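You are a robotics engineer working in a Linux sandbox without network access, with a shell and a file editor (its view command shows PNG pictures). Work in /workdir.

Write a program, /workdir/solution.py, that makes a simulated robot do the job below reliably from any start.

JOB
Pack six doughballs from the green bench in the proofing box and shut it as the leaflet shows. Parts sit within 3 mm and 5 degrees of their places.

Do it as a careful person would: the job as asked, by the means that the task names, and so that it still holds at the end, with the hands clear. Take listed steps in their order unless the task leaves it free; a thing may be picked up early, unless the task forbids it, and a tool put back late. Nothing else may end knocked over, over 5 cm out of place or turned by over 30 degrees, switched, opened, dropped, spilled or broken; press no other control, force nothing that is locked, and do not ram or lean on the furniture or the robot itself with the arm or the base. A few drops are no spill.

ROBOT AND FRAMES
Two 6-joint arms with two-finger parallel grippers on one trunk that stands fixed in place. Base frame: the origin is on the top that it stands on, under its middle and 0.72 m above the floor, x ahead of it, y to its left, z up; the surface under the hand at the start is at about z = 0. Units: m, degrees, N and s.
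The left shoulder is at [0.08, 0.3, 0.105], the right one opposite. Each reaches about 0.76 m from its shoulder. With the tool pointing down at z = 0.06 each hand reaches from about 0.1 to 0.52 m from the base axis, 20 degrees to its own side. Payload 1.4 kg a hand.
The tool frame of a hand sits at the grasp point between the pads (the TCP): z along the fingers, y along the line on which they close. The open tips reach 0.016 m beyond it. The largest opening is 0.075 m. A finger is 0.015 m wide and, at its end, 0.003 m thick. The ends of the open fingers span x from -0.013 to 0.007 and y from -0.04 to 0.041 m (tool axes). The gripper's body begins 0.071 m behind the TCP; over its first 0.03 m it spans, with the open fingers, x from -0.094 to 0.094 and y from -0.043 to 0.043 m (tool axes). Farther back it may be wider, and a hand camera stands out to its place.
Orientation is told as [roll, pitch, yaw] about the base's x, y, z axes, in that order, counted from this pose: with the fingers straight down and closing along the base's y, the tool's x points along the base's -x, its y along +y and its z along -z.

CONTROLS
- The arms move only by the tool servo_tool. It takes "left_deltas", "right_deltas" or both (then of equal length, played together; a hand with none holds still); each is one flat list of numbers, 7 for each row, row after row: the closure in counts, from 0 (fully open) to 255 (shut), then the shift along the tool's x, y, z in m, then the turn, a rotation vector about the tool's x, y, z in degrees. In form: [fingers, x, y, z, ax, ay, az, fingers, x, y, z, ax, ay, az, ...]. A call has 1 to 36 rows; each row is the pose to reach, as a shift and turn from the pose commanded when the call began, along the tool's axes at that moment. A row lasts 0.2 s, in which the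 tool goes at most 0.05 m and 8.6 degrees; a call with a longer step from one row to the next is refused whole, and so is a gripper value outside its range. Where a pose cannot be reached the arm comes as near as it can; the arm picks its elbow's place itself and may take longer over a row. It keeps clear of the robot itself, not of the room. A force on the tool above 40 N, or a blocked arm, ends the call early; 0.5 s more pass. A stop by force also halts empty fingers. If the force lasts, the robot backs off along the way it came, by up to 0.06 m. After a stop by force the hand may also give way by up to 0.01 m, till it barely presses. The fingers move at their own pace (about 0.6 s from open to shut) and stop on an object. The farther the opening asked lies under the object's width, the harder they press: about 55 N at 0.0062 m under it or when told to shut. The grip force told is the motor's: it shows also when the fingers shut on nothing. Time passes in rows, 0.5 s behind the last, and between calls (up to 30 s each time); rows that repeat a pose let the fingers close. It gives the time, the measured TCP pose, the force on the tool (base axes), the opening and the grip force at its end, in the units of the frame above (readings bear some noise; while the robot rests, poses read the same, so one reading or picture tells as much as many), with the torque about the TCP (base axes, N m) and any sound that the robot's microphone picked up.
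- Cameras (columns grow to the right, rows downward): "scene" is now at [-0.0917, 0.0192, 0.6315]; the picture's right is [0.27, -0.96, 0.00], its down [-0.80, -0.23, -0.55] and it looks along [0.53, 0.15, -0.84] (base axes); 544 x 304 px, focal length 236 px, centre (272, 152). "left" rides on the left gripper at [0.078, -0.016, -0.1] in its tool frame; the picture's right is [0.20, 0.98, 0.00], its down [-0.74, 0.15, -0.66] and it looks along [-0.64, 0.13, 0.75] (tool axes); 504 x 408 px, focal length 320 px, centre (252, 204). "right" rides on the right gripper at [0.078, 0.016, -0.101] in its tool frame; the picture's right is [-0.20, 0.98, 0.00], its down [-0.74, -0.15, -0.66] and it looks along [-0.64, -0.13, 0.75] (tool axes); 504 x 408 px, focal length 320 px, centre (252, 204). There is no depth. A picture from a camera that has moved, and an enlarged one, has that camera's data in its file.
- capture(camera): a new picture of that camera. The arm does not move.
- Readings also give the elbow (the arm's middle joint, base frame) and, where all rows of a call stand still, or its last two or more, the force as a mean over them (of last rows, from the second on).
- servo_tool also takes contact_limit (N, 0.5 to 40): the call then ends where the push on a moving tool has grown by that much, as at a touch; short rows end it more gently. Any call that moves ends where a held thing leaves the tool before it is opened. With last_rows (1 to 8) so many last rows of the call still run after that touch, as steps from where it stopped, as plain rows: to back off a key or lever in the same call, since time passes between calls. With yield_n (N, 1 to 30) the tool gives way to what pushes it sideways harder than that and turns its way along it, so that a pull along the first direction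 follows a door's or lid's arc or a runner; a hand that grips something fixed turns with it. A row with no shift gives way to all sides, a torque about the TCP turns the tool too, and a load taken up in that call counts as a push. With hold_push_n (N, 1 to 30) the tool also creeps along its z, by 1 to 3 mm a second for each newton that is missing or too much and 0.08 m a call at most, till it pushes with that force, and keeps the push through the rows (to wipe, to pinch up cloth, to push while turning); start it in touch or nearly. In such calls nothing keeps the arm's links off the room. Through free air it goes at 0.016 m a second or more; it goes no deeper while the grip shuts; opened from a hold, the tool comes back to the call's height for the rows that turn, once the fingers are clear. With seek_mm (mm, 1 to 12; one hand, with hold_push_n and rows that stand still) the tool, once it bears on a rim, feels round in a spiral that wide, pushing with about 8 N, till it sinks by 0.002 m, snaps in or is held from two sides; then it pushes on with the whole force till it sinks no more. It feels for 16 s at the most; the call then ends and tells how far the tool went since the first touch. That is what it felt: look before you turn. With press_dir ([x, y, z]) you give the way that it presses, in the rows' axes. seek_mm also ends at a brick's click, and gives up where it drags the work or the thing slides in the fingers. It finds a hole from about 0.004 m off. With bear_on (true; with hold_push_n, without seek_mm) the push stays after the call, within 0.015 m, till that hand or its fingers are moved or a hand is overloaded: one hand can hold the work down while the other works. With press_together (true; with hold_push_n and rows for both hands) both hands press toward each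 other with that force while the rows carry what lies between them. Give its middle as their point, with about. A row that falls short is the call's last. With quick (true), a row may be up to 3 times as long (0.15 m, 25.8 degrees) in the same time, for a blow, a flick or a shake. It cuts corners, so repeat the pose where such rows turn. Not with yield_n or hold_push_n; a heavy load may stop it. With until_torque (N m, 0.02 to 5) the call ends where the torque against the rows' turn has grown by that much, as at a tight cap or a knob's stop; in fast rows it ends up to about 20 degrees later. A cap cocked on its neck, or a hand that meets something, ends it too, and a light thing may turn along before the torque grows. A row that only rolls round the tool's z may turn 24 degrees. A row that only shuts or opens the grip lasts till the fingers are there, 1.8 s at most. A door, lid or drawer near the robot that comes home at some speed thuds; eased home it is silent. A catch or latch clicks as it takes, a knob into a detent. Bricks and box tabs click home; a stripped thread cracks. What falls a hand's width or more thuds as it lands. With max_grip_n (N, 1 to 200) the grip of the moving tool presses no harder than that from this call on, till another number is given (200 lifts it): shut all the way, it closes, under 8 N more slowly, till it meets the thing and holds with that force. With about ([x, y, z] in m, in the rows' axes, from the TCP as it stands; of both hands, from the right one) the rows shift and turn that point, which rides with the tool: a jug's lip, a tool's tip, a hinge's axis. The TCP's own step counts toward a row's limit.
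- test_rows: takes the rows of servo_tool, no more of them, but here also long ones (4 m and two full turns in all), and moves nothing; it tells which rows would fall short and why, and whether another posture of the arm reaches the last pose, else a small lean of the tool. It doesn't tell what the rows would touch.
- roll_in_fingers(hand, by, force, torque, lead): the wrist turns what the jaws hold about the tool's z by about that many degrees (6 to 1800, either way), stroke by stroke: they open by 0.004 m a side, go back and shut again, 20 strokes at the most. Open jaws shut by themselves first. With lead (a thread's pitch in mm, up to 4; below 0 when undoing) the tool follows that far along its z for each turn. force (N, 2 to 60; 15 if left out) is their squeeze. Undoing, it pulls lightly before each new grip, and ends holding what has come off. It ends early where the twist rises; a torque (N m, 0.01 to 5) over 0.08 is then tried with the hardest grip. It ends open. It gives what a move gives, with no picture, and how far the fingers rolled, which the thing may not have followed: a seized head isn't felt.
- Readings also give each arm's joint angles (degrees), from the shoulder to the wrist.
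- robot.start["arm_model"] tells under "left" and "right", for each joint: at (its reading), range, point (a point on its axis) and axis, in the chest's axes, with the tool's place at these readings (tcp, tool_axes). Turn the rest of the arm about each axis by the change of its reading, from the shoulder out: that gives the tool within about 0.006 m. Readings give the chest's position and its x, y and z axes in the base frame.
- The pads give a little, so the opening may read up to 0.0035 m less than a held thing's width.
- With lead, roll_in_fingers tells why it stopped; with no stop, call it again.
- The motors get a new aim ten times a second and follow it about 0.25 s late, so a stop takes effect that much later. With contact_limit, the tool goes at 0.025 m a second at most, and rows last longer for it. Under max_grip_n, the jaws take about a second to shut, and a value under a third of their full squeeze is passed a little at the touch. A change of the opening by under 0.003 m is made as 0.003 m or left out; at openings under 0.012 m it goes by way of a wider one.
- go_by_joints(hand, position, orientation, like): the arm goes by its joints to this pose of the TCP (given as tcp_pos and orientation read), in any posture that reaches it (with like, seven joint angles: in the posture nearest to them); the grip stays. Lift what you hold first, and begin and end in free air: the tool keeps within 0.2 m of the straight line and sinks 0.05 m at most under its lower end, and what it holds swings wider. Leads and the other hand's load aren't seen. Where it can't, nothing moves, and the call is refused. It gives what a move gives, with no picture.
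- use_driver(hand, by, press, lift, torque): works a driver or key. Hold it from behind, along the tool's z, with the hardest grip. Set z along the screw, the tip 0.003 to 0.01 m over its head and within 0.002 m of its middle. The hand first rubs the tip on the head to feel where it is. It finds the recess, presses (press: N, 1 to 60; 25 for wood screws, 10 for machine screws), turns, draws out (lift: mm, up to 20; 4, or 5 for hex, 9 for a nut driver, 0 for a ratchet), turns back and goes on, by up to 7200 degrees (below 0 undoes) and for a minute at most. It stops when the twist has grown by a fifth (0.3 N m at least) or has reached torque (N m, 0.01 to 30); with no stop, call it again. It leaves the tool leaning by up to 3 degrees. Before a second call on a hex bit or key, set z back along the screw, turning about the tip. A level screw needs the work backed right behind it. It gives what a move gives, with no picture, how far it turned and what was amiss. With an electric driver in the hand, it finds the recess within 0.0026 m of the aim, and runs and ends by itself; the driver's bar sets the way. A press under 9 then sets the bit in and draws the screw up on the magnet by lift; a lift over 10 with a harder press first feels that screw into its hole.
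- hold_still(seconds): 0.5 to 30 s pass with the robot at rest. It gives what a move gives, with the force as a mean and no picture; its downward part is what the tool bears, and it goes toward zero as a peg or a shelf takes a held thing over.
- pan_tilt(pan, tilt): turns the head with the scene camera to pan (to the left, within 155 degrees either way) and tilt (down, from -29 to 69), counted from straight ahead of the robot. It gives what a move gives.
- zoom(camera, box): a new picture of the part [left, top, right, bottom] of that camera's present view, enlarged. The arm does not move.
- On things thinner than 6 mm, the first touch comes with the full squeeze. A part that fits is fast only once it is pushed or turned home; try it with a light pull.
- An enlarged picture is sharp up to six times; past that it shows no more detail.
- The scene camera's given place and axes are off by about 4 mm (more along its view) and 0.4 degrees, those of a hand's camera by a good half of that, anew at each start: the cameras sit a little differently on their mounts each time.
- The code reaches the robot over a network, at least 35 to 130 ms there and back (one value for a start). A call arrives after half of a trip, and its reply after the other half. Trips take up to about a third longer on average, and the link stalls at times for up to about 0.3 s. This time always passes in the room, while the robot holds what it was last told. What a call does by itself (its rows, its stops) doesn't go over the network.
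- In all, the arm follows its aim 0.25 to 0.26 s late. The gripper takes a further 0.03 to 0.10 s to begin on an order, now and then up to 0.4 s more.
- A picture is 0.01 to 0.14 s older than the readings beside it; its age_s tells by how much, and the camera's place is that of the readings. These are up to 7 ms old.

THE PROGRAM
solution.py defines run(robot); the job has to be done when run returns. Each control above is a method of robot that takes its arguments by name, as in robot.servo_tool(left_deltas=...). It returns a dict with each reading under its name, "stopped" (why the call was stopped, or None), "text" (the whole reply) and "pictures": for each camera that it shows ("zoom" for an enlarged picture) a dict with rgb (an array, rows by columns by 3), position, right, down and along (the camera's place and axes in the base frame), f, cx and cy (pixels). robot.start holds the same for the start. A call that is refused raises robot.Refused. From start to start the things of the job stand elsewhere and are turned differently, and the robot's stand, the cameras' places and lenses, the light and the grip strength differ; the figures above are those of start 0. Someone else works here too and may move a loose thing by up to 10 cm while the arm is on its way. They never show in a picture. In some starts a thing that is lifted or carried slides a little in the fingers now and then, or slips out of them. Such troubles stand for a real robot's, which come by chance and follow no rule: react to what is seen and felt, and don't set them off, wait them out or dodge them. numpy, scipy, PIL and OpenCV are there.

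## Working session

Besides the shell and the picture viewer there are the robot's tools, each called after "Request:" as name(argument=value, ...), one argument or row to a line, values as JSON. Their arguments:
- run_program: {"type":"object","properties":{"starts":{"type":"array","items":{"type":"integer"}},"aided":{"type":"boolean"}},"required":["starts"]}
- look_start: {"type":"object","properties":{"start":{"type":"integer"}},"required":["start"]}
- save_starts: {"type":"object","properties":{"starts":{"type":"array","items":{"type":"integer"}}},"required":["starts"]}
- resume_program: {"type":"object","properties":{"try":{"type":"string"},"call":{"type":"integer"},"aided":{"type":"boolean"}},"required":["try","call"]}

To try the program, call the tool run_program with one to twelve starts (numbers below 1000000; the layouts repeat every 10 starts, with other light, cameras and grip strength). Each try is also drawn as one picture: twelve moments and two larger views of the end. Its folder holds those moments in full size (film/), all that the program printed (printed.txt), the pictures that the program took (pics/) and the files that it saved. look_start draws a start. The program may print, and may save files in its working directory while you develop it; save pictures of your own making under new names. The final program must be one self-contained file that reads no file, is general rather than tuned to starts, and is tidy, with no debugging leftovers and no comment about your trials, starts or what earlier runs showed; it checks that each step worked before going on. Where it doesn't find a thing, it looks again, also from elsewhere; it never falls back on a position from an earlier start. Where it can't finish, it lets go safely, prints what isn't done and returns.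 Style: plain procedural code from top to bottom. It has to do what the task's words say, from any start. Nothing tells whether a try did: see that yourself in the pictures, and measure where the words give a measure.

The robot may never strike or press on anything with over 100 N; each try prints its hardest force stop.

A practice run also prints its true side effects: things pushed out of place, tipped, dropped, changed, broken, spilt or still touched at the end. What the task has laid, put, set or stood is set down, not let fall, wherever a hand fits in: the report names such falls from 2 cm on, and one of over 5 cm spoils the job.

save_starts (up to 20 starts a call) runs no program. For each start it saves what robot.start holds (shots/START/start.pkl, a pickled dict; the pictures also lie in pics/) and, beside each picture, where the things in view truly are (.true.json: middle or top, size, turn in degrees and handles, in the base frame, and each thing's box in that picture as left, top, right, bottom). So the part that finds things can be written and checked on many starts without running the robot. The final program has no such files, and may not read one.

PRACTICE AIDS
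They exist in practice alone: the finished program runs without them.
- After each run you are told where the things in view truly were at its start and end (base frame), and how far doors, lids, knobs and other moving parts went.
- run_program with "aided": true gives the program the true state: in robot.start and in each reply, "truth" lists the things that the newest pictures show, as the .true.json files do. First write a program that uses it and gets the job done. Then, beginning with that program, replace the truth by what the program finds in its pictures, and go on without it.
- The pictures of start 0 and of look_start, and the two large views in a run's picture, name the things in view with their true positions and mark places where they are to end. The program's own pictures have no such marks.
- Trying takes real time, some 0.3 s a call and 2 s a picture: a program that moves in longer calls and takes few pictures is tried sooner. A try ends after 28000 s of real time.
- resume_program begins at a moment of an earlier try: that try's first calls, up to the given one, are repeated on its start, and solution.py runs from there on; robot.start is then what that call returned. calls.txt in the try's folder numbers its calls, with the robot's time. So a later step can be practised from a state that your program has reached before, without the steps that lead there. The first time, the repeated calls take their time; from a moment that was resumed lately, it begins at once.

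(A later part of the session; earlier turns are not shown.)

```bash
    return np.hstack([start + shares[:, None] * (end - start), np.tile(rest, (len(shares), 1))])


def circle(radius, height, count=32):
    angles = np.arange(count) * 2 * np.pi / count
    return np.stack([radius * np.cos(angles), radius * np.sin(angles), np.full(count, height)], 1)


def hole(middle, radius, eye, mix, whole=False):
    """A hole's rim; unless whole, only its near half, behind which it is dark."""
    ways = circle(1, 0)
    edges = np.hstack([middle + radius * ways, np.cross((0, 0, 1), ways), -ways,
                       np.tile(mix, (len(ways), 1))])
    return edges if whole else edges[ways @ (eye - middle) > 0]


def seen_from(eye, points):
    """The points on the picture plane of a camera at the eye that looks at the origin."""
    along = -eye / np.linalg.norm(eye)
    across = np.linalg.svd(along[None])[2][1:]
    return np.float32(1000 * (points - eye) @ across.T / ((points - eye) @ along)[:, None])


def silhouette(points, eye, mix, count, beside=None):
    """The outline of a convex body, without what overlaps the convex body beside it."""
    flat = seen_from(eye, points)
    order = cv2.convexHull(flat, returnPoints=False).ravel()
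    order = np.r_[order, order[0]]
    run = np.r_[0, np.cumsum(np.linalg.norm(np.diff(flat[order], axis=0), axis=1))]
    marks = (np.arange(count) + 0.5) * run[-1] / count
    places = np.stack([np.interp(marks, run, axis) for axis in points[order].T], 1)
    ways = np.diff(points[order], axis=0)[np.searchsorted(run, marks) - 1]
    edges = np.hstack([places, ways / np.linalg.norm(ways, axis=1)[:, None],
                       places - points.mean(0), np.tile(mix, (count, 1))])
    if beside is None:
        return edges
    other = cv2.convexHull(seen_from(eye, beside))
    return edges[[cv2.pointPolygonTest(other, (float(u), float(v)), True) < -3
                  for u, v in seen_from(eye, places)]]


def top_outline(height, mix):
    """The outline that box and lid share: a rectangle with two tabs."""
    edges = []
    for s in (-1, 1):
        edges += [line((-HALF_X, s * HALF_Y, height), (HALF_X, s * HALF_Y, height), (0, s, 0), mix),
                  line((s * TAB_X, -TAB_Y, height), (s * TAB_X, TAB_Y, height), (s, 0, 0), mix,
                       0.002)]
        for k in (-1, 1):
            corner = (s * HALF_X, k * TAB_Y, height)
            edges += [line(corner, (s * HALF_X, k * HALF_Y, height), (s, 0, 0), mix),
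                      line(corner, (s * TAB_X, k * TAB_Y, height), (0, k, 0), mix, 0.002)]
    return edges


def rounded(half_x, half_y, radius, heights):
    """Points on a cuboid with round upright edges."""
    ring = circle(radius, 0, 16) + 1e-9
    ring += np.sign(ring) * (half_x - radius, half_y - radius, 0)
    return np.vstack([ring + (0, 0, height) for height in heights])


def box_edges(eye):
    edges, x, y = top_outline(RIM, BLUE), HALF_X - WALL, HALF_Y - WALL
    for s in (-1, 1):
        edges += [line((-x, s * y, RIM), (x, s * y, RIM), (0, -s, 0), BLUE),
                  line((s * x, -y, RIM), (s * x, y, RIM), (-s, 0, 0), BLUE),
                  hole(np.array([s * HOLE_X, 0, RIM]), 0.0052, eye, BLUE, whole=True)]
    walls = silhouette(rounded(HALF_X, HALF_Y, 0.003, (0.0015, RIM)), eye, BLUISH, 300)
    return np.vstack(edges + [walls[walls[:, 2] < RIM - 0.003]])


def lid_edges(eye):
    x, y, z = HANDLE
    handle = np.vstack([rounded(x, y, 0.002, (0, z - 0.002)), rounded(x - 0.002, y - 0.002, 0, [z])])
    handle = silhouette(handle, eye, NOT_RED, 60)
    edges = top_outline(0, WHITE) + [handle[handle[:, 2] > 0.002], hole(VENT, VENT_RADIUS, eye, WHITE)]
    return np.vstack(edges + [hole(np.array([s * HOLE_X, 0, 0]), 0.006, eye, WHITE) for s in (-1, 1)])


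def ball_points():
    return BALL * np.vstack([circle(np.cos(a), np.sin(a)) for a in np.linspace(-1.5, 1.5, 21)])


def ball_edges(eye):
    """The outline of an ellipsoid: that of the unit sphere, stretched."""
    scaled = eye / BALL
    span = scaled @ scaled
    across = np.linalg.svd(scaled[None])[2][1:]
    ways = circle(1, 0, 60)[:, :2]
    places = BALL * (scaled / span + np.sqrt(1 - 1 / span) * ways @ across)
    return np.hstack([places, 30 * BALL * ((ways[:, ::-1] * (-1, 1)) @ across), places,
                      np.tile(CREAM, (len(ways), 1))])


def plug_bodies(kind):
    radius, height, shank, length = PLUGS[kind]
    return (np.vstack([circle(radius, 0), circle(radius, height - 0.0015),
                       circle(radius - 0.0015, height)]),
            np.vstack([circle(shank, 0), circle(shank, 0.0015 - length),
                       circle(shank - 0.001, -length)]))


def plug_edges(kind, with_shank):
    """The edges of a peg or the bung, as a function of the eye."""
    head, shank = plug_bodies(kind)

    def edges(eye):
        if not with_shank:
            return silhouette(head, eye, REDDISH, 70)
        return np.vstack([silhouette(head, eye, REDDISH, 70, shank),
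                          silhouette(shank, eye, REDDISH, 60, head)])
    return edges


def finger_edges(width):
    edges = []
    for s in (-1, 1):
        corners = FINGER * (1, s, 1) + (0, s * width / 2, 0)
        outs = [(0, s, 0), (0, s, 0), (0, 0, 1), (0, -s, 0), (0, -s, 0)]
        edges += [line(a, b, out, NOT_GREEN, 0.0025)
                  for a, b, out in zip(corners, corners[1:], outs)]
    return np.vstack(edges)


# ---------------------------------------------------------------- fitting shapes to pictures

def find_edges(shot, camera, pose, edges, free, reach):
    """For each edge point in free view, the place nearby where the picture has its edge."""
    pixels = project(shot, carry(pose, edges[:, :3]), camera)
    along, out = (project(shot, carry(pose, edges[:, :3] + 1e-4 * edges[:, i:i + 3]), camera) - pixels
                  for i in (3, 6))
    along /= np.linalg.norm(along, axis=1)[:, None] + 1e-12
    normal = along[:, ::-1] * (1, -1)
    normal *= np.sign((normal * out).sum(1))[:, None]
    offsets = np.arange(-reach - 2, reach + 2.1, 0.5)
    lines = pixels[:, None] + offsets[:, None] * normal[:, None]
    profile = sum(sample(shot["rgb"], lines + k * along[:, None]) for k in (-1.5, 0, 1.5)) / 3
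    profile = (profile * edges[:, None, 9:]).sum(2)
    clear = sum(sample(free, lines + k * along[:, None]) for k in (-1.5, 1.5)) > 1.99
    fall = (profile[:, :-4] - profile[:, 4:]) / 2 * (clear[:, :-4] & clear[:, 4:])
    offsets, rows = offsets[2:-2], np.arange(len(edges))
    best = (fall * np.exp(-0.5 * (offsets / reach) ** 2))[:, 1:-1].argmax(1) + 1
    before, peak, after = (fall[rows, best + k] for k in (-1, 0, 1))
    between = np.clip(0.5 * (before - after) / np.minimum(before - 2 * peak + after, -1e-6), -1, 1)
    found = pixels + (offsets[best] + 0.5 * between)[:, None] * normal
    middle = clear.shape[1] // 2
    keep = clear[:, middle - 3:middle + 4].all(1)
    return edges[keep, :3], found[keep], normal[keep], np.clip((peak[keep] - 1) / 4, 0, 1)


def fit(shot, shape, guess, doubt, free, search, slack=1.0):
    """Fit a shape's edges to a picture, looking about search metres round the guess.

    Gives the pose, its step from the guess and its covariance, how many edge points were found
    within slack pixels, and their share of those in view.
    """
    camera, step, prior = camera_pose(shot), np.zeros(6), np.linalg.inv(doubt)
    reach = np.clip(search * shot["f"] / distance(camera, guess), 3, 45)
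    result = dict(pose=guess, step=step, doubt=doubt, count=0, share=0.0)
    for reach in np.geomspace(reach, 2.5 * slack, 7).repeat([2, 1, 1, 1, 1, 1, 1]):
        pose = nudged(guess, step)
        edges = shape(carry(inverse(pose), camera[:3, 3]))
        points, found, normal, weight = find_edges(shot, camera, pose, edges, free, np.ceil(reach))
        if len(points) < 10:
            return dict(result, count=0, share=0.0)
        for scale in np.maximum(reach / np.array([1, 2, 3, 4]), 0.6 * slack):
            pose = nudged(guess, step)
            world = carry(pose, points)
            local = carry(inverse(camera), world)
            miss = ((project(shot, world, camera) - found) * normal).sum(1)
            slope = np.c_[normal, -(normal * local[:, :2]).sum(1) / local[:, 2]]
            slope = (slope * shot["f"] / local[:, 2:]) @ camera[:3, :3].T
            slope = np.c_[slope, np.cross(world - pose[:3, 3], slope)]
            trust = weight / (1 + (miss / scale) ** 2) ** 2 / (1.6 * scale) ** 2
            sureness = slope.T @ (trust[:, None] * slope) + prior
            step = step - np.linalg.solve(sureness, slope.T @ (trust * miss) + prior @ step)
        good = (np.abs(miss) < 1.2 * slack) & (weight > 0.15)
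        result = dict(pose=nudged(guess, step), step=step, doubt=np.linalg.inv(sureness),
                      count=int(good.sum()), share=float(good.mean()))
    return result


def measure(shot, pose_in, shape, free, search, share=0.55, count=60):
    """Fit a shape whose pose follows from the filter's state, and let the filter learn from it."""
    state, doubt, camera = S["state"], S["doubt"].copy(), shot["camera"]
    if camera in HANDS:
        play = np.arange(54)[SLOT[camera + " arm"]][:9]
        doubt[play, play] += np.r_[np.radians([0.1] * 6), [0.0004] * 3] ** 2
    else:
        doubt[SLOT[camera], SLOT[camera]] += spread(0.0002, 0.01)
    eye, guess = camera_pose(shot), pose_in(state)
    slope = np.stack([step_between(guess, eye @ inverse(camera_pose(shot, other)) @ pose_in(other))
                      for other in state + 1e-5 * np.eye(54)], 1) / 1e-5
    expected = slope @ doubt @ slope.T + spread(0.0002, 0.08)
    result = fit(shot, shape, guess, expected, free, search)
    surprise = result["step"] @ np.linalg.solve(expected, result["step"])
    if result["share"] < share or result["count"] < count or surprise > 45:
        return False
    gain = doubt @ slope.T @ np.linalg.inv(expected)
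    S["state"] = state + gain @ result["step"]
    S["doubt"] = doubt - gain @ (expected - result["doubt"]) @ gain.T
    return True


def measure_fingers(shot):
    """Learn from the fingers in its picture how a hand camera sits on its mount."""
    hand = shot["camera"]
    angles, width = shot["arms"][hand]
    return measure(shot, lambda state: true_chain(hand, angles, state)[0],
                   lambda eye: finger_edges(width), np.ones(shot["rgb"].shape[:2], np.float32),
                   0.005, share=0.8, count=50)


def measure_thing(shot, thing, hidden=(), search=0.01, **least):
    return measure(shot, lambda state: pose_of(thing, state),
                   box_edges if thing == "box" else lid_edges, free_view(shot, hidden), search,
                   **least)


def outline_of(thing, heights):
    return carry(pose_of(thing), rounded(TAB_X, HALF_Y, 0.03, heights))


# ---------------------------------------------------------------- finding things

def search_box(shot, hidden=()):
    """Look for the box all over a picture from the head."""
    free, masks = free_view(shot, hidden), colours(shot)
    free = free * ~masks["dough"]
    top, grid = plan_view(shot, masks["blue"], RIM, free, 0.005)
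    foot, _ = plan_view(shot, masks["blue"], 0, free, 0.005)
    kept = S["state"].copy(), S["doubt"].copy()
    for pose in rectangles(np.minimum(top, foot), grid, 0.005):
        suppose("box", pose @ frame((0, 0, -RIM)), spread([0.015, 0.015, 0.0002], [0.03, 0.03, 4]))
        if measure_thing(shot, "box", hidden, 0.02):
            return True
    S["state"], S["doubt"] = kept
    return False


def find_box(hidden=()):
    """Make sure of the box's place with the head's camera. Tells how far it was from the last."""
    before = pose_of("box")
    S["doubt"][SLOT["box"], SLOT["box"]] += spread([0.0007, 0.0007, 0], [0, 0, 0.2])
    if not measure_thing(look("scene", outline_of("box", (0, RIM))), "box", hidden, 0.005):
        if not search_box(look("scene"), hidden):
            raise Trouble("the box is not to be seen")
        measure_thing(look("scene", outline_of("box", (0, RIM))), "box", hidden, 0.005)
    return np.abs(carry(before, [(0, HALF_Y, 0), (0, -HALF_Y, 0)])
                  - carry(pose_of("box"), [(0, HALF_Y, 0), (0, -HALF_Y, 0)])).max()


def in_box(pose):
    x, y, _ = carry(inverse(pose_of("box")), pose[:3, 3])
    return abs(x) < HALF_X and abs(y) < HALF_Y


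def box_hulls(shot):
    """The walls of the box that stand between the camera and what is in it."""
    box = pose_of("box")
    eye = carry(inverse(box), camera_pose(shot)[:3, 3])
    hulls = []
    for s in (-1, 1):
        if s * eye[0] > HALF_X:
            hulls.append([(s * HALF_X, y, z) for y in (-HALF_Y, HALF_Y) for z in (0, RIM)])
        if s * eye[1] > HALF_Y:
            hulls.append([(x, s * HALF_Y, z) for x in (-HALF_X, HALF_X) for z in (0, RIM)])
    return [carry(box, hull) for hull in hulls]


def fit_ball(shot, place, free, yaws=(0, 60, 120)):
    """The pose of the doughball that lies about here, or None."""
    pixel = distance(camera_pose(shot), frame(place)) / shot["f"]
    fits = [fit(shot, ball_edges, level(place, yaw), spread([0.015, 0.015, 0.002], [2, 2, 40]), free,
                0.015, max(0.7, 0.0008 / pixel)) for yaw in yaws]
    best = max(fits, key=lambda result: result["count"])
    if best["count"] < 22 or best["share"] < 0.6 or distance(best["pose"], frame(place)) > 0.03:
        return None
    return best["pose"]


def find_balls(shot, hidden=()):
    """The doughballs that a picture shows, on the bench and in the box."""
    free, balls = free_view(shot, hidden), []
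    inside = free_view(shot, list(hidden) + box_hulls(shot))
    for place in spots(shot, "dough", BALL_Z + 0.004, 0.03, free, 0.15):
        packed = in_box(frame(place))
        place = np.r_[place[:2], BALL_Z + FLOOR * packed]
        ball = fit_ball(shot, place, inside if packed else free)
        if ball is not None and all(distance(ball, other) > 0.04 for other in balls):
            balls.append(ball)
    return balls


EOF
cat > dev/dbg.py <<'EOF'


# ======== development aids (not part of the final program)
import os, pickle, traceback, time as _time
_LOG = open('log.txt', 'w'); _SHOTS = []; _N = [0]
np.set_printoptions(precision=4, suppress=True, linewidth=220)
def log(*a):
    print('[%d %.1f]' % (_N[0], S.get('reply', {}).get('clock', 0)), *a, file=_LOG, flush=True)
def show(T):
    return 'None' if T is None else '(%.4f %.4f %.4f yaw %.1f tilt %.1f)' % (*T[:3, 3], yaw_of(T), tilt_of(T))
class _Spy:
    def __init__(s, r): s._r = r; s.start = r.start; s.Refused = r.Refused
    def __getattr__(s, name):
        f = getattr(s._r, name)
        def g(**kw):
            _N[0] += 1
            r = f(**kw)
            for t in r.get('truth') or []:
                if 'centre' in t: S.setdefault('truth', {}).setdefault(t['name'], None)
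            if r.get('truth'): S['last truth'] = r['truth']
            if name in ('capture', 'zoom'): return r
            h = 'right' if 'right_deltas' in kw else 'left'
            extra = {k: v for k, v in r.items() if k not in s.start and 'allow' not in k and k != 'truth'}
            opts = {k: v for k, v in kw.items() if 'deltas' not in k}
            log(' ', name, h, len(kw.get(h + '_deltas', [])) // 7, opts or '', r.get(h + '_tcp_pos'), r.get(h + '_orientation'), 'F', r.get(h + '_contact_force'), 'w', r.get(h + '_grip_width'), r.get(h + '_gripper_force'), r['stopped'] or '', extra or '')
            return r
        return g
_as_shot, _fit = as_shot, fit
def as_shot(camera, picture):
    shot = _as_shot(camera, picture)
    shot['n'] = _N[0]; shot['draw'] = np.array(picture['rgb']).copy(); shot['raw'] = np.array(picture['rgb'])
    _SHOTS.append(shot)
    shot['S'] = {k: (v.copy() if isinstance(v, (np.ndarray, dict)) else v) for k, v in S.items() if k in ('state', 'doubt', 'left', 'right') or k.startswith('cast')}
    shot['truth'] = S.get('last truth')
    return shot
def fit(shot, shape, guess, doubt, free, search, slack=1.0):
    r = _fit(shot, shape, guess, doubt, free, search, slack)
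    name = getattr(shape, '__name__', '?')
    if name != 'ball_edges':
        log('   fit', shot['camera'], 'f%d' % shot['f'], name, show(r['pose']), 'n', r['count'], 'share %.2f' % r['share'], 'step', np.round(r['step'] * np.r_[[1000] * 3, [57.3] * 3], 1), 'sd', np.round(np.sqrt(np.diag(r['doubt'])) * np.r_[[1000] * 3, [57.3] * 3], 1))
    if 'draw' in shot:
        cam = camera_pose(shot)
        e = shape(carry(inverse(r['pose']), cam[:3, 3])); px = project(shot, carry(r['pose'], e[:, :3]))
        vis = sample(free, px[None])[0] > 0.99
        for p in px[vis]:
            cv2.circle(shot['draw'], tuple(((p - 0.5) * 16).astype(int)), 10, (0, 255, 0) if r['share'] > 0.55 else (255, 0, 0), -1, cv2.LINE_AA, 4)
        if name in ('box_edges', 'lid_edges', 'edges'):
            cs, _ = cv2.findContours((free < 0.5).astype(np.uint8), cv2.RETR_LIST, cv2.CHAIN_APPROX_NONE)
            cv2.drawContours(shot['draw'], cs, -1, (255, 0, 255), 1)
    return r
def _trace(name):
    f = globals()[name]
    def g(*a, **k):
        log('>', name, *[show(x) if isinstance(x, np.ndarray) and x.shape == (4, 4) else x for x in a if isinstance(x, (str, int, float)) or isinstance(x, np.ndarray) and x.size <= 16])
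        t = _time.process_time()
        try:
            r = f(*a, **k)
        except Exception as e:
            log('<', name, 'RAISED', repr(e)); raise
        def sh(x):
            if isinstance(x, np.ndarray) and x.shape == (4, 4): return show(x)
            if isinstance(x, (list, tuple)): return '[' + ', '.join(sh(y) for y in x) + ']'
            if isinstance(x, dict): return '{' + ', '.join('%s: %s' % (k, sh(y)) for k, y in x.items()) + '}'
            return str(x)
        log('<', name, sh(r), '(cpu %.1f)' % (_time.process_time() - t))
        return r
    globals()[name] = g
for _n in TRACED:
    if _n in globals(): _trace(_n)
_run = run
def run(robot):
    try:
        _run(_Spy(robot))
    except Exception:
        log(traceback.format_exc()); print(traceback.format_exc()[-600:])
    finally:
        os.makedirs('ov', exist_ok=True)
        for s in _SHOTS:
            cv2.imwrite('ov/%03d_%s.jpg' % (s['n'], s['camera']), s['draw'][..., ::-1], [cv2.IMWRITE_JPEG_QUALITY, 92])
        pickle.dump([{k: v for k, v in s.items() if k not in ('rgb', 'draw')} for s in _SHOTS], open('shots.pkl', 'wb'))
EOF
cat > dev/t10.py <<'EOF'
import sys,time,json,pickle
exec(open('src/a_core.py').read()+open('src/b_see.py').read())
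np.set_printoptions(precision=3,suppress=True,linewidth=200)
for s in range(20):
    st=pickle.load(open(f'shots/{s}/start.pkl','rb'));S.clear()
    T=json.load(open(f'shots/{s}/pics/000_scene.true.json'))['things'];t={x['name']:x for x in T if 'centre' in x}
    t0=time.time()
    for h in HANDS: load_arm(st,h)
    start_filter();take_readings(st)
    for c in ('scene',)+HANDS: S['whole '+c]=as_shot(c,st['pictures'][c])
    ff=[measure_fingers(S['whole '+h]) for h in HANDS]
    ok=search_box(S['whole scene']);b=pose_of('box')
    ol=measure_thing(S['whole left'],'box',search=0.02)
    balls=find_balls(S['whole scene'])
    G=np.array([[x,y] for x in (.209,.307) for y in (.398,.511,.624)])
    print(s,ff,ok,ol,(b[:2,3]-t['proofing box']['centre'][:2])*1000,'%.1f'%(yaw_of(b)-90-t['proofing box']['yaw']),len(balls),[ (int(1000*np.linalg.norm(G-x[:2,3],axis=1).min()),int(yaw_of(x)%180)) for x in balls],
      [len(spots(S['whole scene'],k,0.04,0.011,free_view(S['whole scene']))) for k in ('peg','bung')],np.array(S['cast scene']),'%.1fs'%(time.time()-t0))
EOF
python3 dev/t10.py
```

```text
0 [True, True] True True [-6.633  3.681] 0.4 3 [(12, 103), (9, 40), (10, 66)] [2, 5] [ 0.053 -0.009] 0.8s
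1 [True, True] True True [6.964 1.962] -0.2 3 [(7, 101), (7, 55), (7, 66)] [2, 1] [-0.043  0.028] 0.8s
2 [True, True] True True [-3.423  4.86 ] 0.4 3 [(6, 53), (6, 65), (6, 67)] [2, 5] [-0.002  0.034] 0.7s
3 [True, True] True True [-4.019  0.122] -0.5 3 [(7, 58), (8, 68), (7, 65)] [2, 3] [-0.005  0.039] 0.7s
4 [True, True] True True [-0.649 -4.698] 0.1 3 [(5, 50), (7, 64), (5, 64)] [2, 4] [-0.075  0.103] 0.8s
5 [True, True] True True [-2.511  0.758] 0.2 3 [(10, 52), (7, 44), (5, 64)] [2, 5] [-0.034 -0.007] 0.7s
6 [True, True] True True [ 2.132 -2.765] -0.5 3 [(6, 102), (1, 42), (3, 68)] [2, 6] [-0.052  0.07 ] 0.6s
7 [True, True] True True [-0.066  1.815] 0.2 3 [(9, 66), (4, 56), (4, 61)] [2, 4] [-0.042  0.093] 0.7s
8 [True, True] True True [ 5.834 -1.911] -0.1 3 [(5, 45), (7, 102), (4, 67)] [2, 3] [0.028 0.043] 0.6s
9 [True, True] True False [-3.9   -5.318] -0.5 4 [(4, 53), (13, 100), (4, 71), (11, 64)] [2, 7] [-0.06   0.067] 0.7s
10 [True, True] True True [5.951 2.232] 0.4 4 [(1, 57), (8, 100), (6, 65), (2, 71)] [2, 5] [ 0.005 -0.052] 0.7s
11 [True, True] True True [-0.423 -4.41 ] 0.2 3 [(10, 102), (7, 99), (3, 67)] [2, 3] [-0.058  0.062] 0.7s
12 [True, True] True True [-7.192 -1.461] 0.8 3 [(11, 55), (12, 58), (10, 60)] [2, 4] [-0.026  0.048] 0.7s
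13 [True, True] True True [-5.7   -5.466] -0.7 3 [(8, 102), (8, 61), (7, 71)] [2, 3] [-0.015  0.03 ] 0.7s
14 [True, True] True True [-4.472 -2.607] 0.0 3 [(4, 103), (6, 58), (6, 66)] [2, 4] [-0.003  0.073] 0.7s
15 [True, True] True True [0.69 2.88] -0.0 3 [(3, 102), (6, 59), (6, 65)] [2, 5] [-0.019  0.026] 0.8s
16 [True, True] True True [-1.171  7.771] -0.1 4 [(2, 43), (3, 104), (6, 68), (44, 32)] [2, 5] [-0.044  0.053] 0.8s
17 [True, True] True True [-2.465 -3.5  ] -0.1 3 [(11, 102), (5, 47), (5, 62)] [2, 5] [-0.064  0.086] 0.8s
18 [True, True] True True [ 0.603 -3.423] -0.3 3 [(1, 45), (6, 102), (2, 68)] [2, 3] [-0.026  0.103] 0.7s
19 [True, True] True True [-1.758  1.964] -0.1 4 [(7, 57), (7, 69), (5, 63), (6, 63)] [2, 8] [-0.097  0.079] 0.8s
```

```bash
cd /workdir && ls && wc -l src/*.py dev/*.py && cat src/a_core.py
```

```text
dev
pics
runs
shots
solution.py
src
start0
  378 src/a_core.py
  463 src/b_see.py
   34 dev/base.py
   80 dev/dbg.py
  103 dev/fit.py
   36 dev/kin.py
   15 dev/mont.py
   20 dev/t1.py
   17 dev/t10.py
    5 dev/t2.py
   32 dev/t3.py
   63 dev/t4.py
   34 dev/t5.py
   39 dev/t6.py
   40 dev/t7.py
    9 dev/t8.py
   16 dev/t9.py
   30 dev/vis.py
 1414 total
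"""Pack six doughballs into the proofing box, then fit its lid, two pegs and the vent bung.

Poses are 4 x 4 matrices in the base frame. One Kalman filter holds the errors of the cameras and
of the arms' readings, and the poses of box and lid. It is fed by fitting the edges of known
shapes to the pictures.
"""
import cv2
import numpy as np
from scipy.spatial.transform import Rotation

# Sizes of the parts (m). The x of box and lid runs through their tabs, the y along the long side.
HALF_X, HALF_Y, RIM, WALL, FLOOR = 0.115, 0.15, 0.09, 0.003, 0.004
TAB_X, TAB_Y, HOLE_X = 0.149, 0.03, 0.133
LID_THICK, LIP, HANDLE = 0.004, 0.009, np.array([0.04, 0.009, 0.025])
VENT, VENT_RADIUS = np.array([0.0, -0.085, 0.004]), 0.009
BALL, BALL_Z, BALLS = np.array([0.040, 0.031, 0.029]), 0.028, 6
BLOCK_TOP = 0.026
# Head radius, head height, shank radius, shank length. The origin lies under the head.
PLUGS = {"peg": (0.0115, 0.018, 0.005, 0.017), "bung": (0.014, 0.014, 0.0087, 0.009)}

# The gripper: its widest opening and a finger's outline as the hand camera sees it.
OPEN = 0.075
FINGER = np.array([[0.0059, 0.0212, -0.0444], [0.006, 0.0072, -0.0112], [0.0059, 0.0025, 0.0159],
                   [0.005, 0.0, 0.016], [-0.0061, 0.0, 0.0151], [-0.0295, 0.0005, -0.0111]])
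HANDS = ("left", "right")
JOINTS = [0, 1, 3, 4, 5, 6]

# Colour mixes that are high inside a thing and low beside it.
BLUE, BLUISH, WHITE = (0, 0, 1), (-0.5, -1, 1.5), (0.4, 0.2, 0.4)
NOT_RED, NOT_GREEN, CREAM, REDDISH = (-1, 0, 0), (0, -1, 0), (1.5, -0.5, -0.6), (1, -0.5, -0.5)

# Where each unknown sits in the filter's state. Camera errors and poses take six numbers; an arm
# takes six joint offsets, a shift and the sag of three joints.
SLOT = {"scene": slice(0, 6), "left": slice(6, 12), "right": slice(12, 18), "box": slice(18, 24),
        "lid": slice(24, 30), "left arm": slice(30, 42), "right arm": slice(42, 54)}

S = {}  # the robot, its latest readings and all that has been found out so far


class Trouble(Exception):
    """A step did not go as planned."""


# ---------------------------------------------------------------- geometry

def frame(position=(0, 0, 0), turn=(0, 0, 0)):
    """A pose from a position and a rotation vector in radians."""
    pose = np.eye(4)
    pose[:3, :3] = cv2.Rodrigues(np.array(turn, float))[0]
    pose[:3, 3] = position
    return pose


def turn_of(pose):
    return Rotation.from_matrix(pose[:3, :3]).as_rotvec()


def level(position, yaw):
    return frame(position, (0, 0, np.radians(yaw)))


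def yaw_of(pose):
    return np.degrees(np.arctan2(pose[1, 0], pose[0, 0]))


def tilt_of(pose):
    return np.degrees(np.arccos(np.clip(pose[2, 2], -1, 1)))


def inverse(pose):
    return np.linalg.inv(pose)


def carry(pose, points):
    return np.asarray(points, float) @ pose[:3, :3].T + pose[:3, 3]


def shifted(pose, shift):
    return frame(shift) @ pose


def raised(pose, height):
    return shifted(pose, (0, 0, height))


def nudged(pose, step):
    """The pose after a shift and a turn about its own origin, both in base axes."""
    moved = frame(turn=step[3:]) @ pose
    moved[:3, 3] = pose[:3, 3] + step[:3]
    return moved


def step_between(start, end):
    return np.r_[end[:3, 3] - start[:3, 3], turn_of(end @ inverse(start))]


def distance(start, end):
    return np.linalg.norm(end[:3, 3] - start[:3, 3])


def hand_pose(position, yaw=0.0, lean=0.0, roll=0.0):
    """Fingers down, leaning ahead by lean and to the left by roll, then turned by yaw."""
    pose = frame(position)
    pose[:3, :3] = Rotation.from_euler("xyz", [roll, -lean, yaw], degrees=True).as_matrix()
    return pose @ np.diag([-1.0, 1.0, -1.0, 1.0])


def spread(shift, degrees):
    """Covariance of a pose from its standard deviations along and about x, y and z."""
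    return np.diag(np.r_[np.ones(3) * shift, np.radians(np.ones(3) * degrees)] ** 2)


# ---------------------------------------------------------------- the arms

def load_arm(start, hand):
    model, chest = start["arm_model"][hand], np.array(start["chest position"])
    axes = np.array(model["axis"])[JOINTS]
    tool = frame(np.array(model["tcp"]) + chest)
    tool[:3, :3] = Rotation.from_matrix(np.array(model["tool_axes"]).T).as_matrix()
    limits = np.array(model["range"])[JOINTS] + [3, -3]
    limits[2, 0] = 32  # short of the stretched elbow
    S[hand] = dict(home=np.array(model["at"])[JOINTS], limits=limits, tool=tool, opening=OPEN,
                   points=np.array(model["point"])[JOINTS] + chest,
                   axes=axes / np.linalg.norm(axes, axis=1)[:, None])
    arm = S[hand]
    arm["home levers"] = levers(tool, arm["points"], arm["axes"])
    arm["home swing"] = np.cross(arm["axes"], tool[:3, 3] - arm["points"]).T


def chain(hand, angles):
    """The tool's pose at these joint angles, and a point and the direction of each axis."""
    arm, pose, points, axes = S[hand], np.eye(4), [], []
    for point, axis, angle in zip(arm["points"], arm["axes"], np.radians(angles - arm["home"])):
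        points.append(pose[:3, :3] @ point + pose[:3, 3])
        axes.append(pose[:3, :3] @ axis)
        joint = frame(turn=axis * angle)
        joint[:3, 3] = point - joint[:3, :3] @ point
        pose = pose @ joint
    return pose @ arm["tool"], np.array(points), np.array(axes)


def levers(tool, points, axes):
    """The lever of the hand's weight about shoulder, elbow and wrist."""
    arms = tool[:3, 3] - 0.17 * tool[:3, 2] - points[1:4]
    return axes[1:4, 1] * arms[:, 0] - axes[1:4, 0] * arms[:, 1]


def true_chain(hand, angles, state=None):
    """Like chain, but with the joint offsets and the sag that the readings don't show."""
    arm = S[hand]
    errors = (S["state"] if state is None else state)[SLOT[hand + " arm"]]
    offsets = errors[:6].copy()
    offsets[1:4] += errors[9:] * (levers(*chain(hand, angles)) - arm["home levers"])
    tool, points, axes = chain(hand, angles + np.degrees(offsets))
    shift = errors[6:9] - arm["home swing"] @ errors[:6]
    return shifted(tool, shift), points + shift, axes


def solve(hand, pose, guess=None, model=true_chain, limited=True):
    """Joint angles that bring the tool to this pose, or None where it is out of reach."""
    arm = S[hand]
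    if guess is None:
        ahead = pose[:3, 3] - 0.1 * pose[:3, 2] - arm["points"][0]
        bearing = np.degrees(np.arctan2(ahead[1], ahead[0]))
        guess = np.array([bearing * arm["axes"][0, 2], 15, 90, 60, 90, 0])
    angles = np.array(guess, float)
    for _ in range(20):
        tool, points, axes = model(hand, angles)
        miss = step_between(tool, pose) * [1, 1, 1, 0.2, 0.2, 0.2]
        if np.linalg.norm(miss) < 2e-5:
            inside = (angles >= arm["limits"][:, 0]) & (angles <= arm["limits"][:, 1])
            return angles if inside.all() or not limited else None
        slope = np.vstack([np.cross(axes, tool[:3, 3] - points).T, 0.2 * axes.T])
        step = np.degrees(slope.T @ np.linalg.solve(slope @ slope.T + 1e-5 * np.eye(6), miss))
        angles += step * min(1.0, 30 / np.abs(step).max())
    return None


def within_reach(hand, pose, most=45):
    """The pose, with the fingers leaning away from the shoulder as little as the arm needs."""
    ahead = pose[:3, 3] - S[hand]["points"][0]
    axis = np.array([ahead[1], -ahead[0], 0]) / np.hypot(ahead[0], ahead[1])
    for lean in range(0, most + 1, 5):
        leaning = nudged(pose, np.r_[0, 0, 0, axis * np.radians(lean)])
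        if solve(hand, leaning) is not None:
            return leaning
    return None


def take_readings(reply):
    S["reply"] = reply
    for hand in HANDS:
        roll, pitch, yaw = reply[hand + "_orientation"]
        read = hand_pose(reply[hand + "_tcp_pos"], yaw, -pitch, roll)
        rounded = np.array(reply[hand + "_joint angles"])[JOINTS]
        exact = solve(hand, read, rounded, chain, limited=False)
        S[hand].update(angles=rounded if exact is None else exact,
                       width=reply[hand + "_grip_width"])
    return reply


def tool_of(hand):
    return true_chain(hand, S[hand]["angles"])[0]


# ---------------------------------------------------------------- moving

def servo(hand, steps, **options):
    """Play these poses, told from the tool's present one, with the opening last asked for."""
    closure = round(255 * (1 - S[hand]["opening"] / OPEN))
    rows = [float(x) for step in steps for x in (closure, *step[:3, 3], *np.degrees(turn_of(step)))]
    return take_readings(S["robot"].servo_tool(**{hand + "_deltas": rows}, **options))


def follow(hand, path, speed):
    """Run along a path of joint angles, easing in and out."""
    path = np.array(path)
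    poses = [chain(hand, angles)[0] for angles in path]
    steps = [step_between(a, b) for a, b in zip(poses, poses[1:])]
    rows = np.cumsum([0] + [max(np.linalg.norm(step[:3]) / (0.2 * speed), 1e-6,
                                np.degrees(np.linalg.norm(step[3:])) / 6.5) for step in steps])
    count = int(np.ceil(1.25 * rows[-1]))
    phase = np.arange(1, count + 1) / count
    marks = rows[-1] * (phase - 0.25 * np.sin(2 * np.pi * phase) / (2 * np.pi))
    poses = [chain(hand, np.array([np.interp(mark, rows, joint) for joint in path.T]))[0]
             for mark in marks]
    origin = chain(hand, path[0])[0]
    while poses:
        steps = [inverse(origin) @ pose for pose in poses[:36]]
        steps = steps[:next((i for i, step in enumerate(steps)
                             if np.linalg.norm(turn_of(step)) > 2.0), len(steps))]
        reply = servo(hand, steps)
        if reply["stopped"]:
            raise Trouble("the %s hand was stopped: %s" % (hand, reply["stopped"]))
        origin, poses = poses[len(steps) - 1], poses[len(steps):]


def straight_path(hand, angles, goal):
    """Joint angles along the straight line from these angles to the goal, or None."""
    start = true_chain(hand, angles)[0]
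    step = step_between(start, goal)
    count = int(max(np.linalg.norm(step[:3]) / 0.015, np.linalg.norm(step[3:]) / 0.1)) + 1
    path = []
    for i in range(1, count + 1):
        angles = solve(hand, nudged(start, step * i / count), angles, limited=False)
        if angles is None:
            return None
        path.append(angles)
    slack = np.abs(np.clip(path, *S[hand]["limits"].T) - path).max(0)
    return path if (slack <= [2, 2, 10, 2, 2, 2]).all() else None


def go(hand, *goals, speed=0.2, swing=()):
    """Move through the goals: by the joints to those numbered in swing, else in a straight line."""
    path = [S[hand]["angles"]]
    for i, goal in enumerate(goals):
        if goal is None:
            leg = None
        elif i in swing:
            end = solve(hand, goal)
            leg = None if end is None else list(np.linspace(path[-1], end, 16)[1:])
        else:
            leg = straight_path(hand, path[-1], goal)
        if leg is None:
            raise Trouble("a place is out of the %s hand's reach" % hand)
        path += leg
    follow(hand, path, speed)


def settle(hand, goal, tolerance=0.0008, speed=0.06, tries=4):
    """Go to the goal and make up for what the soft joints leave over."""
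    for _ in range(tries):
        go(hand, goal, speed=speed)
        if distance(tool_of(hand), goal) < tolerance:
            break


def travel(hand, goal, height, speed=0.2):
    """Go up to this height, swing over to above the goal and come down to it."""
    here = tool_of(hand)
    goals = [within_reach(hand, raised(goal, max(0, height - goal[2, 3]))), goal]
    if here[2, 3] < height - 0.01:
        goals.insert(0, within_reach(hand, raised(here, height - here[2, 3])))
    go(hand, *goals, speed=speed, swing=[len(goals) - 2])


def grip(hand, opening, force=200):
    """Open or shut the fingers where they are and tell how wide they then stand."""
    S[hand]["opening"] = float(np.clip(opening, 0, OPEN))
    servo(hand, [np.eye(4)] * 3, max_grip_n=force)
    return S[hand]["width"]


# ---------------------------------------------------------------- keeping clear

def gripper_parts(width):
    """Corner points of the gripper's convex parts, in the tool's frame."""
    parts = []
    for side in (-1, 1):
        tiers = [[(x, side * (width / 2 + y), z) for x in (near, far) for y in (0, thick)]
                 for near, far, thick, z in ((0.006, -0.006, 0.003, 0.016),
                                             (0.006, -0.03, 0.0072, -0.011),
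                                             (0.008, -0.06, 0.023, -0.046),
                                             (0.012, -0.085, 0.026, -0.066))]
        parts += [np.array(a + b) for a, b in zip(tiers, tiers[1:])]
    reach = max(0.045, width / 2 + 0.03)
    parts.append(np.array([(x, y, z) for x in (0.012, -0.094) for y in (-reach, reach)
                           for z in (-0.064, -0.09)]))
    return parts


def camera_block(hand):
    middle = np.array([0.081, -0.016 if hand == "left" else 0.016, -0.104])
    ways = np.array([(x, y, z) for x in (-1, 0, 1) for y in (-1, 0, 1) for z in (-1, 0, 1)
                     if (x, y, z) != (0, 0, 0)], float)
    return middle + 0.021 * ways / np.linalg.norm(ways, axis=1)[:, None]


def gripper_points(hand, width):
    """Points all over the gripper and its camera, in the tool's frame."""
    shares = np.linspace(0, 1, 7)[:, None, None, None]
    points = [(shares * part[:, None] + (1 - shares) * part[None]).reshape(-1, 3)
              for part in gripper_parts(width)]
    return np.unique(np.vstack(points + [camera_block(hand)]).round(4), axis=0)


def block(pose, low, high):
    """A cuboid to keep clear of."""
    low, high = np.array(low, float), np.array(high, float)
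    return "block", pose @ frame((low + high) / 2), (high - low) / 2


def box_solids():
    box, solids = pose_of("box"), []
    for s in (-1, 1):
        solids += [
            block(box @ frame((s * (HALF_X - WALL / 2), 0, 0)), (-0.002, -HALF_Y, 0),
                  (0.002, HALF_Y, RIM)),
            block(box @ frame((0, s * (HALF_Y - WALL / 2), 0)), (-HALF_X, -0.002, 0),
                  (HALF_X, 0.002, RIM)),
            block(box @ frame((s * HOLE_X, 0, RIM)), (-0.017, -TAB_Y, -0.016), (0.017, TAB_Y, 0))]
    return solids


def robot_solids():
    """The arms' feet and the mast of the head."""
    feet = [block(frame(S[hand]["points"][0] * [1, 1, 0]), (-0.045, -0.045, 0),
                  (0.055, 0.045, 0.14)) for hand in HANDS]
    return feet + [block(np.eye(4), (-0.045, -0.045, 0), (0.045, 0.045, 0.6))]


def ball_solids(balls):
    return [("ball", ball, BALL) for ball in balls]


def clearance(points, solids):
    """The least distance from these points to the solids."""
    least = 1.0
    for kind, pose, half in solids:
        local = np.abs(carry(inverse(pose), points))
        if kind == "ball":
            size = np.linalg.norm(local / half, axis=1) + 1e-9
            gaps = (size - 1) * size / (np.linalg.norm(local / half ** 2, axis=1) + 1e-9)
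        else:
            beyond = local - half
            gaps = np.linalg.norm(np.maximum(beyond, 0), axis=1) + np.minimum(beyond.max(1), 0)
        least = min(least, gaps.min())
    return least


def best_option(options, usable):
    """Of (cost, option) pairs, the cheapest option that is usable."""
    for _, option in sorted(options, key=lambda pair: pair[0])[:250]:
        if usable(option):
            return option
    return None
```

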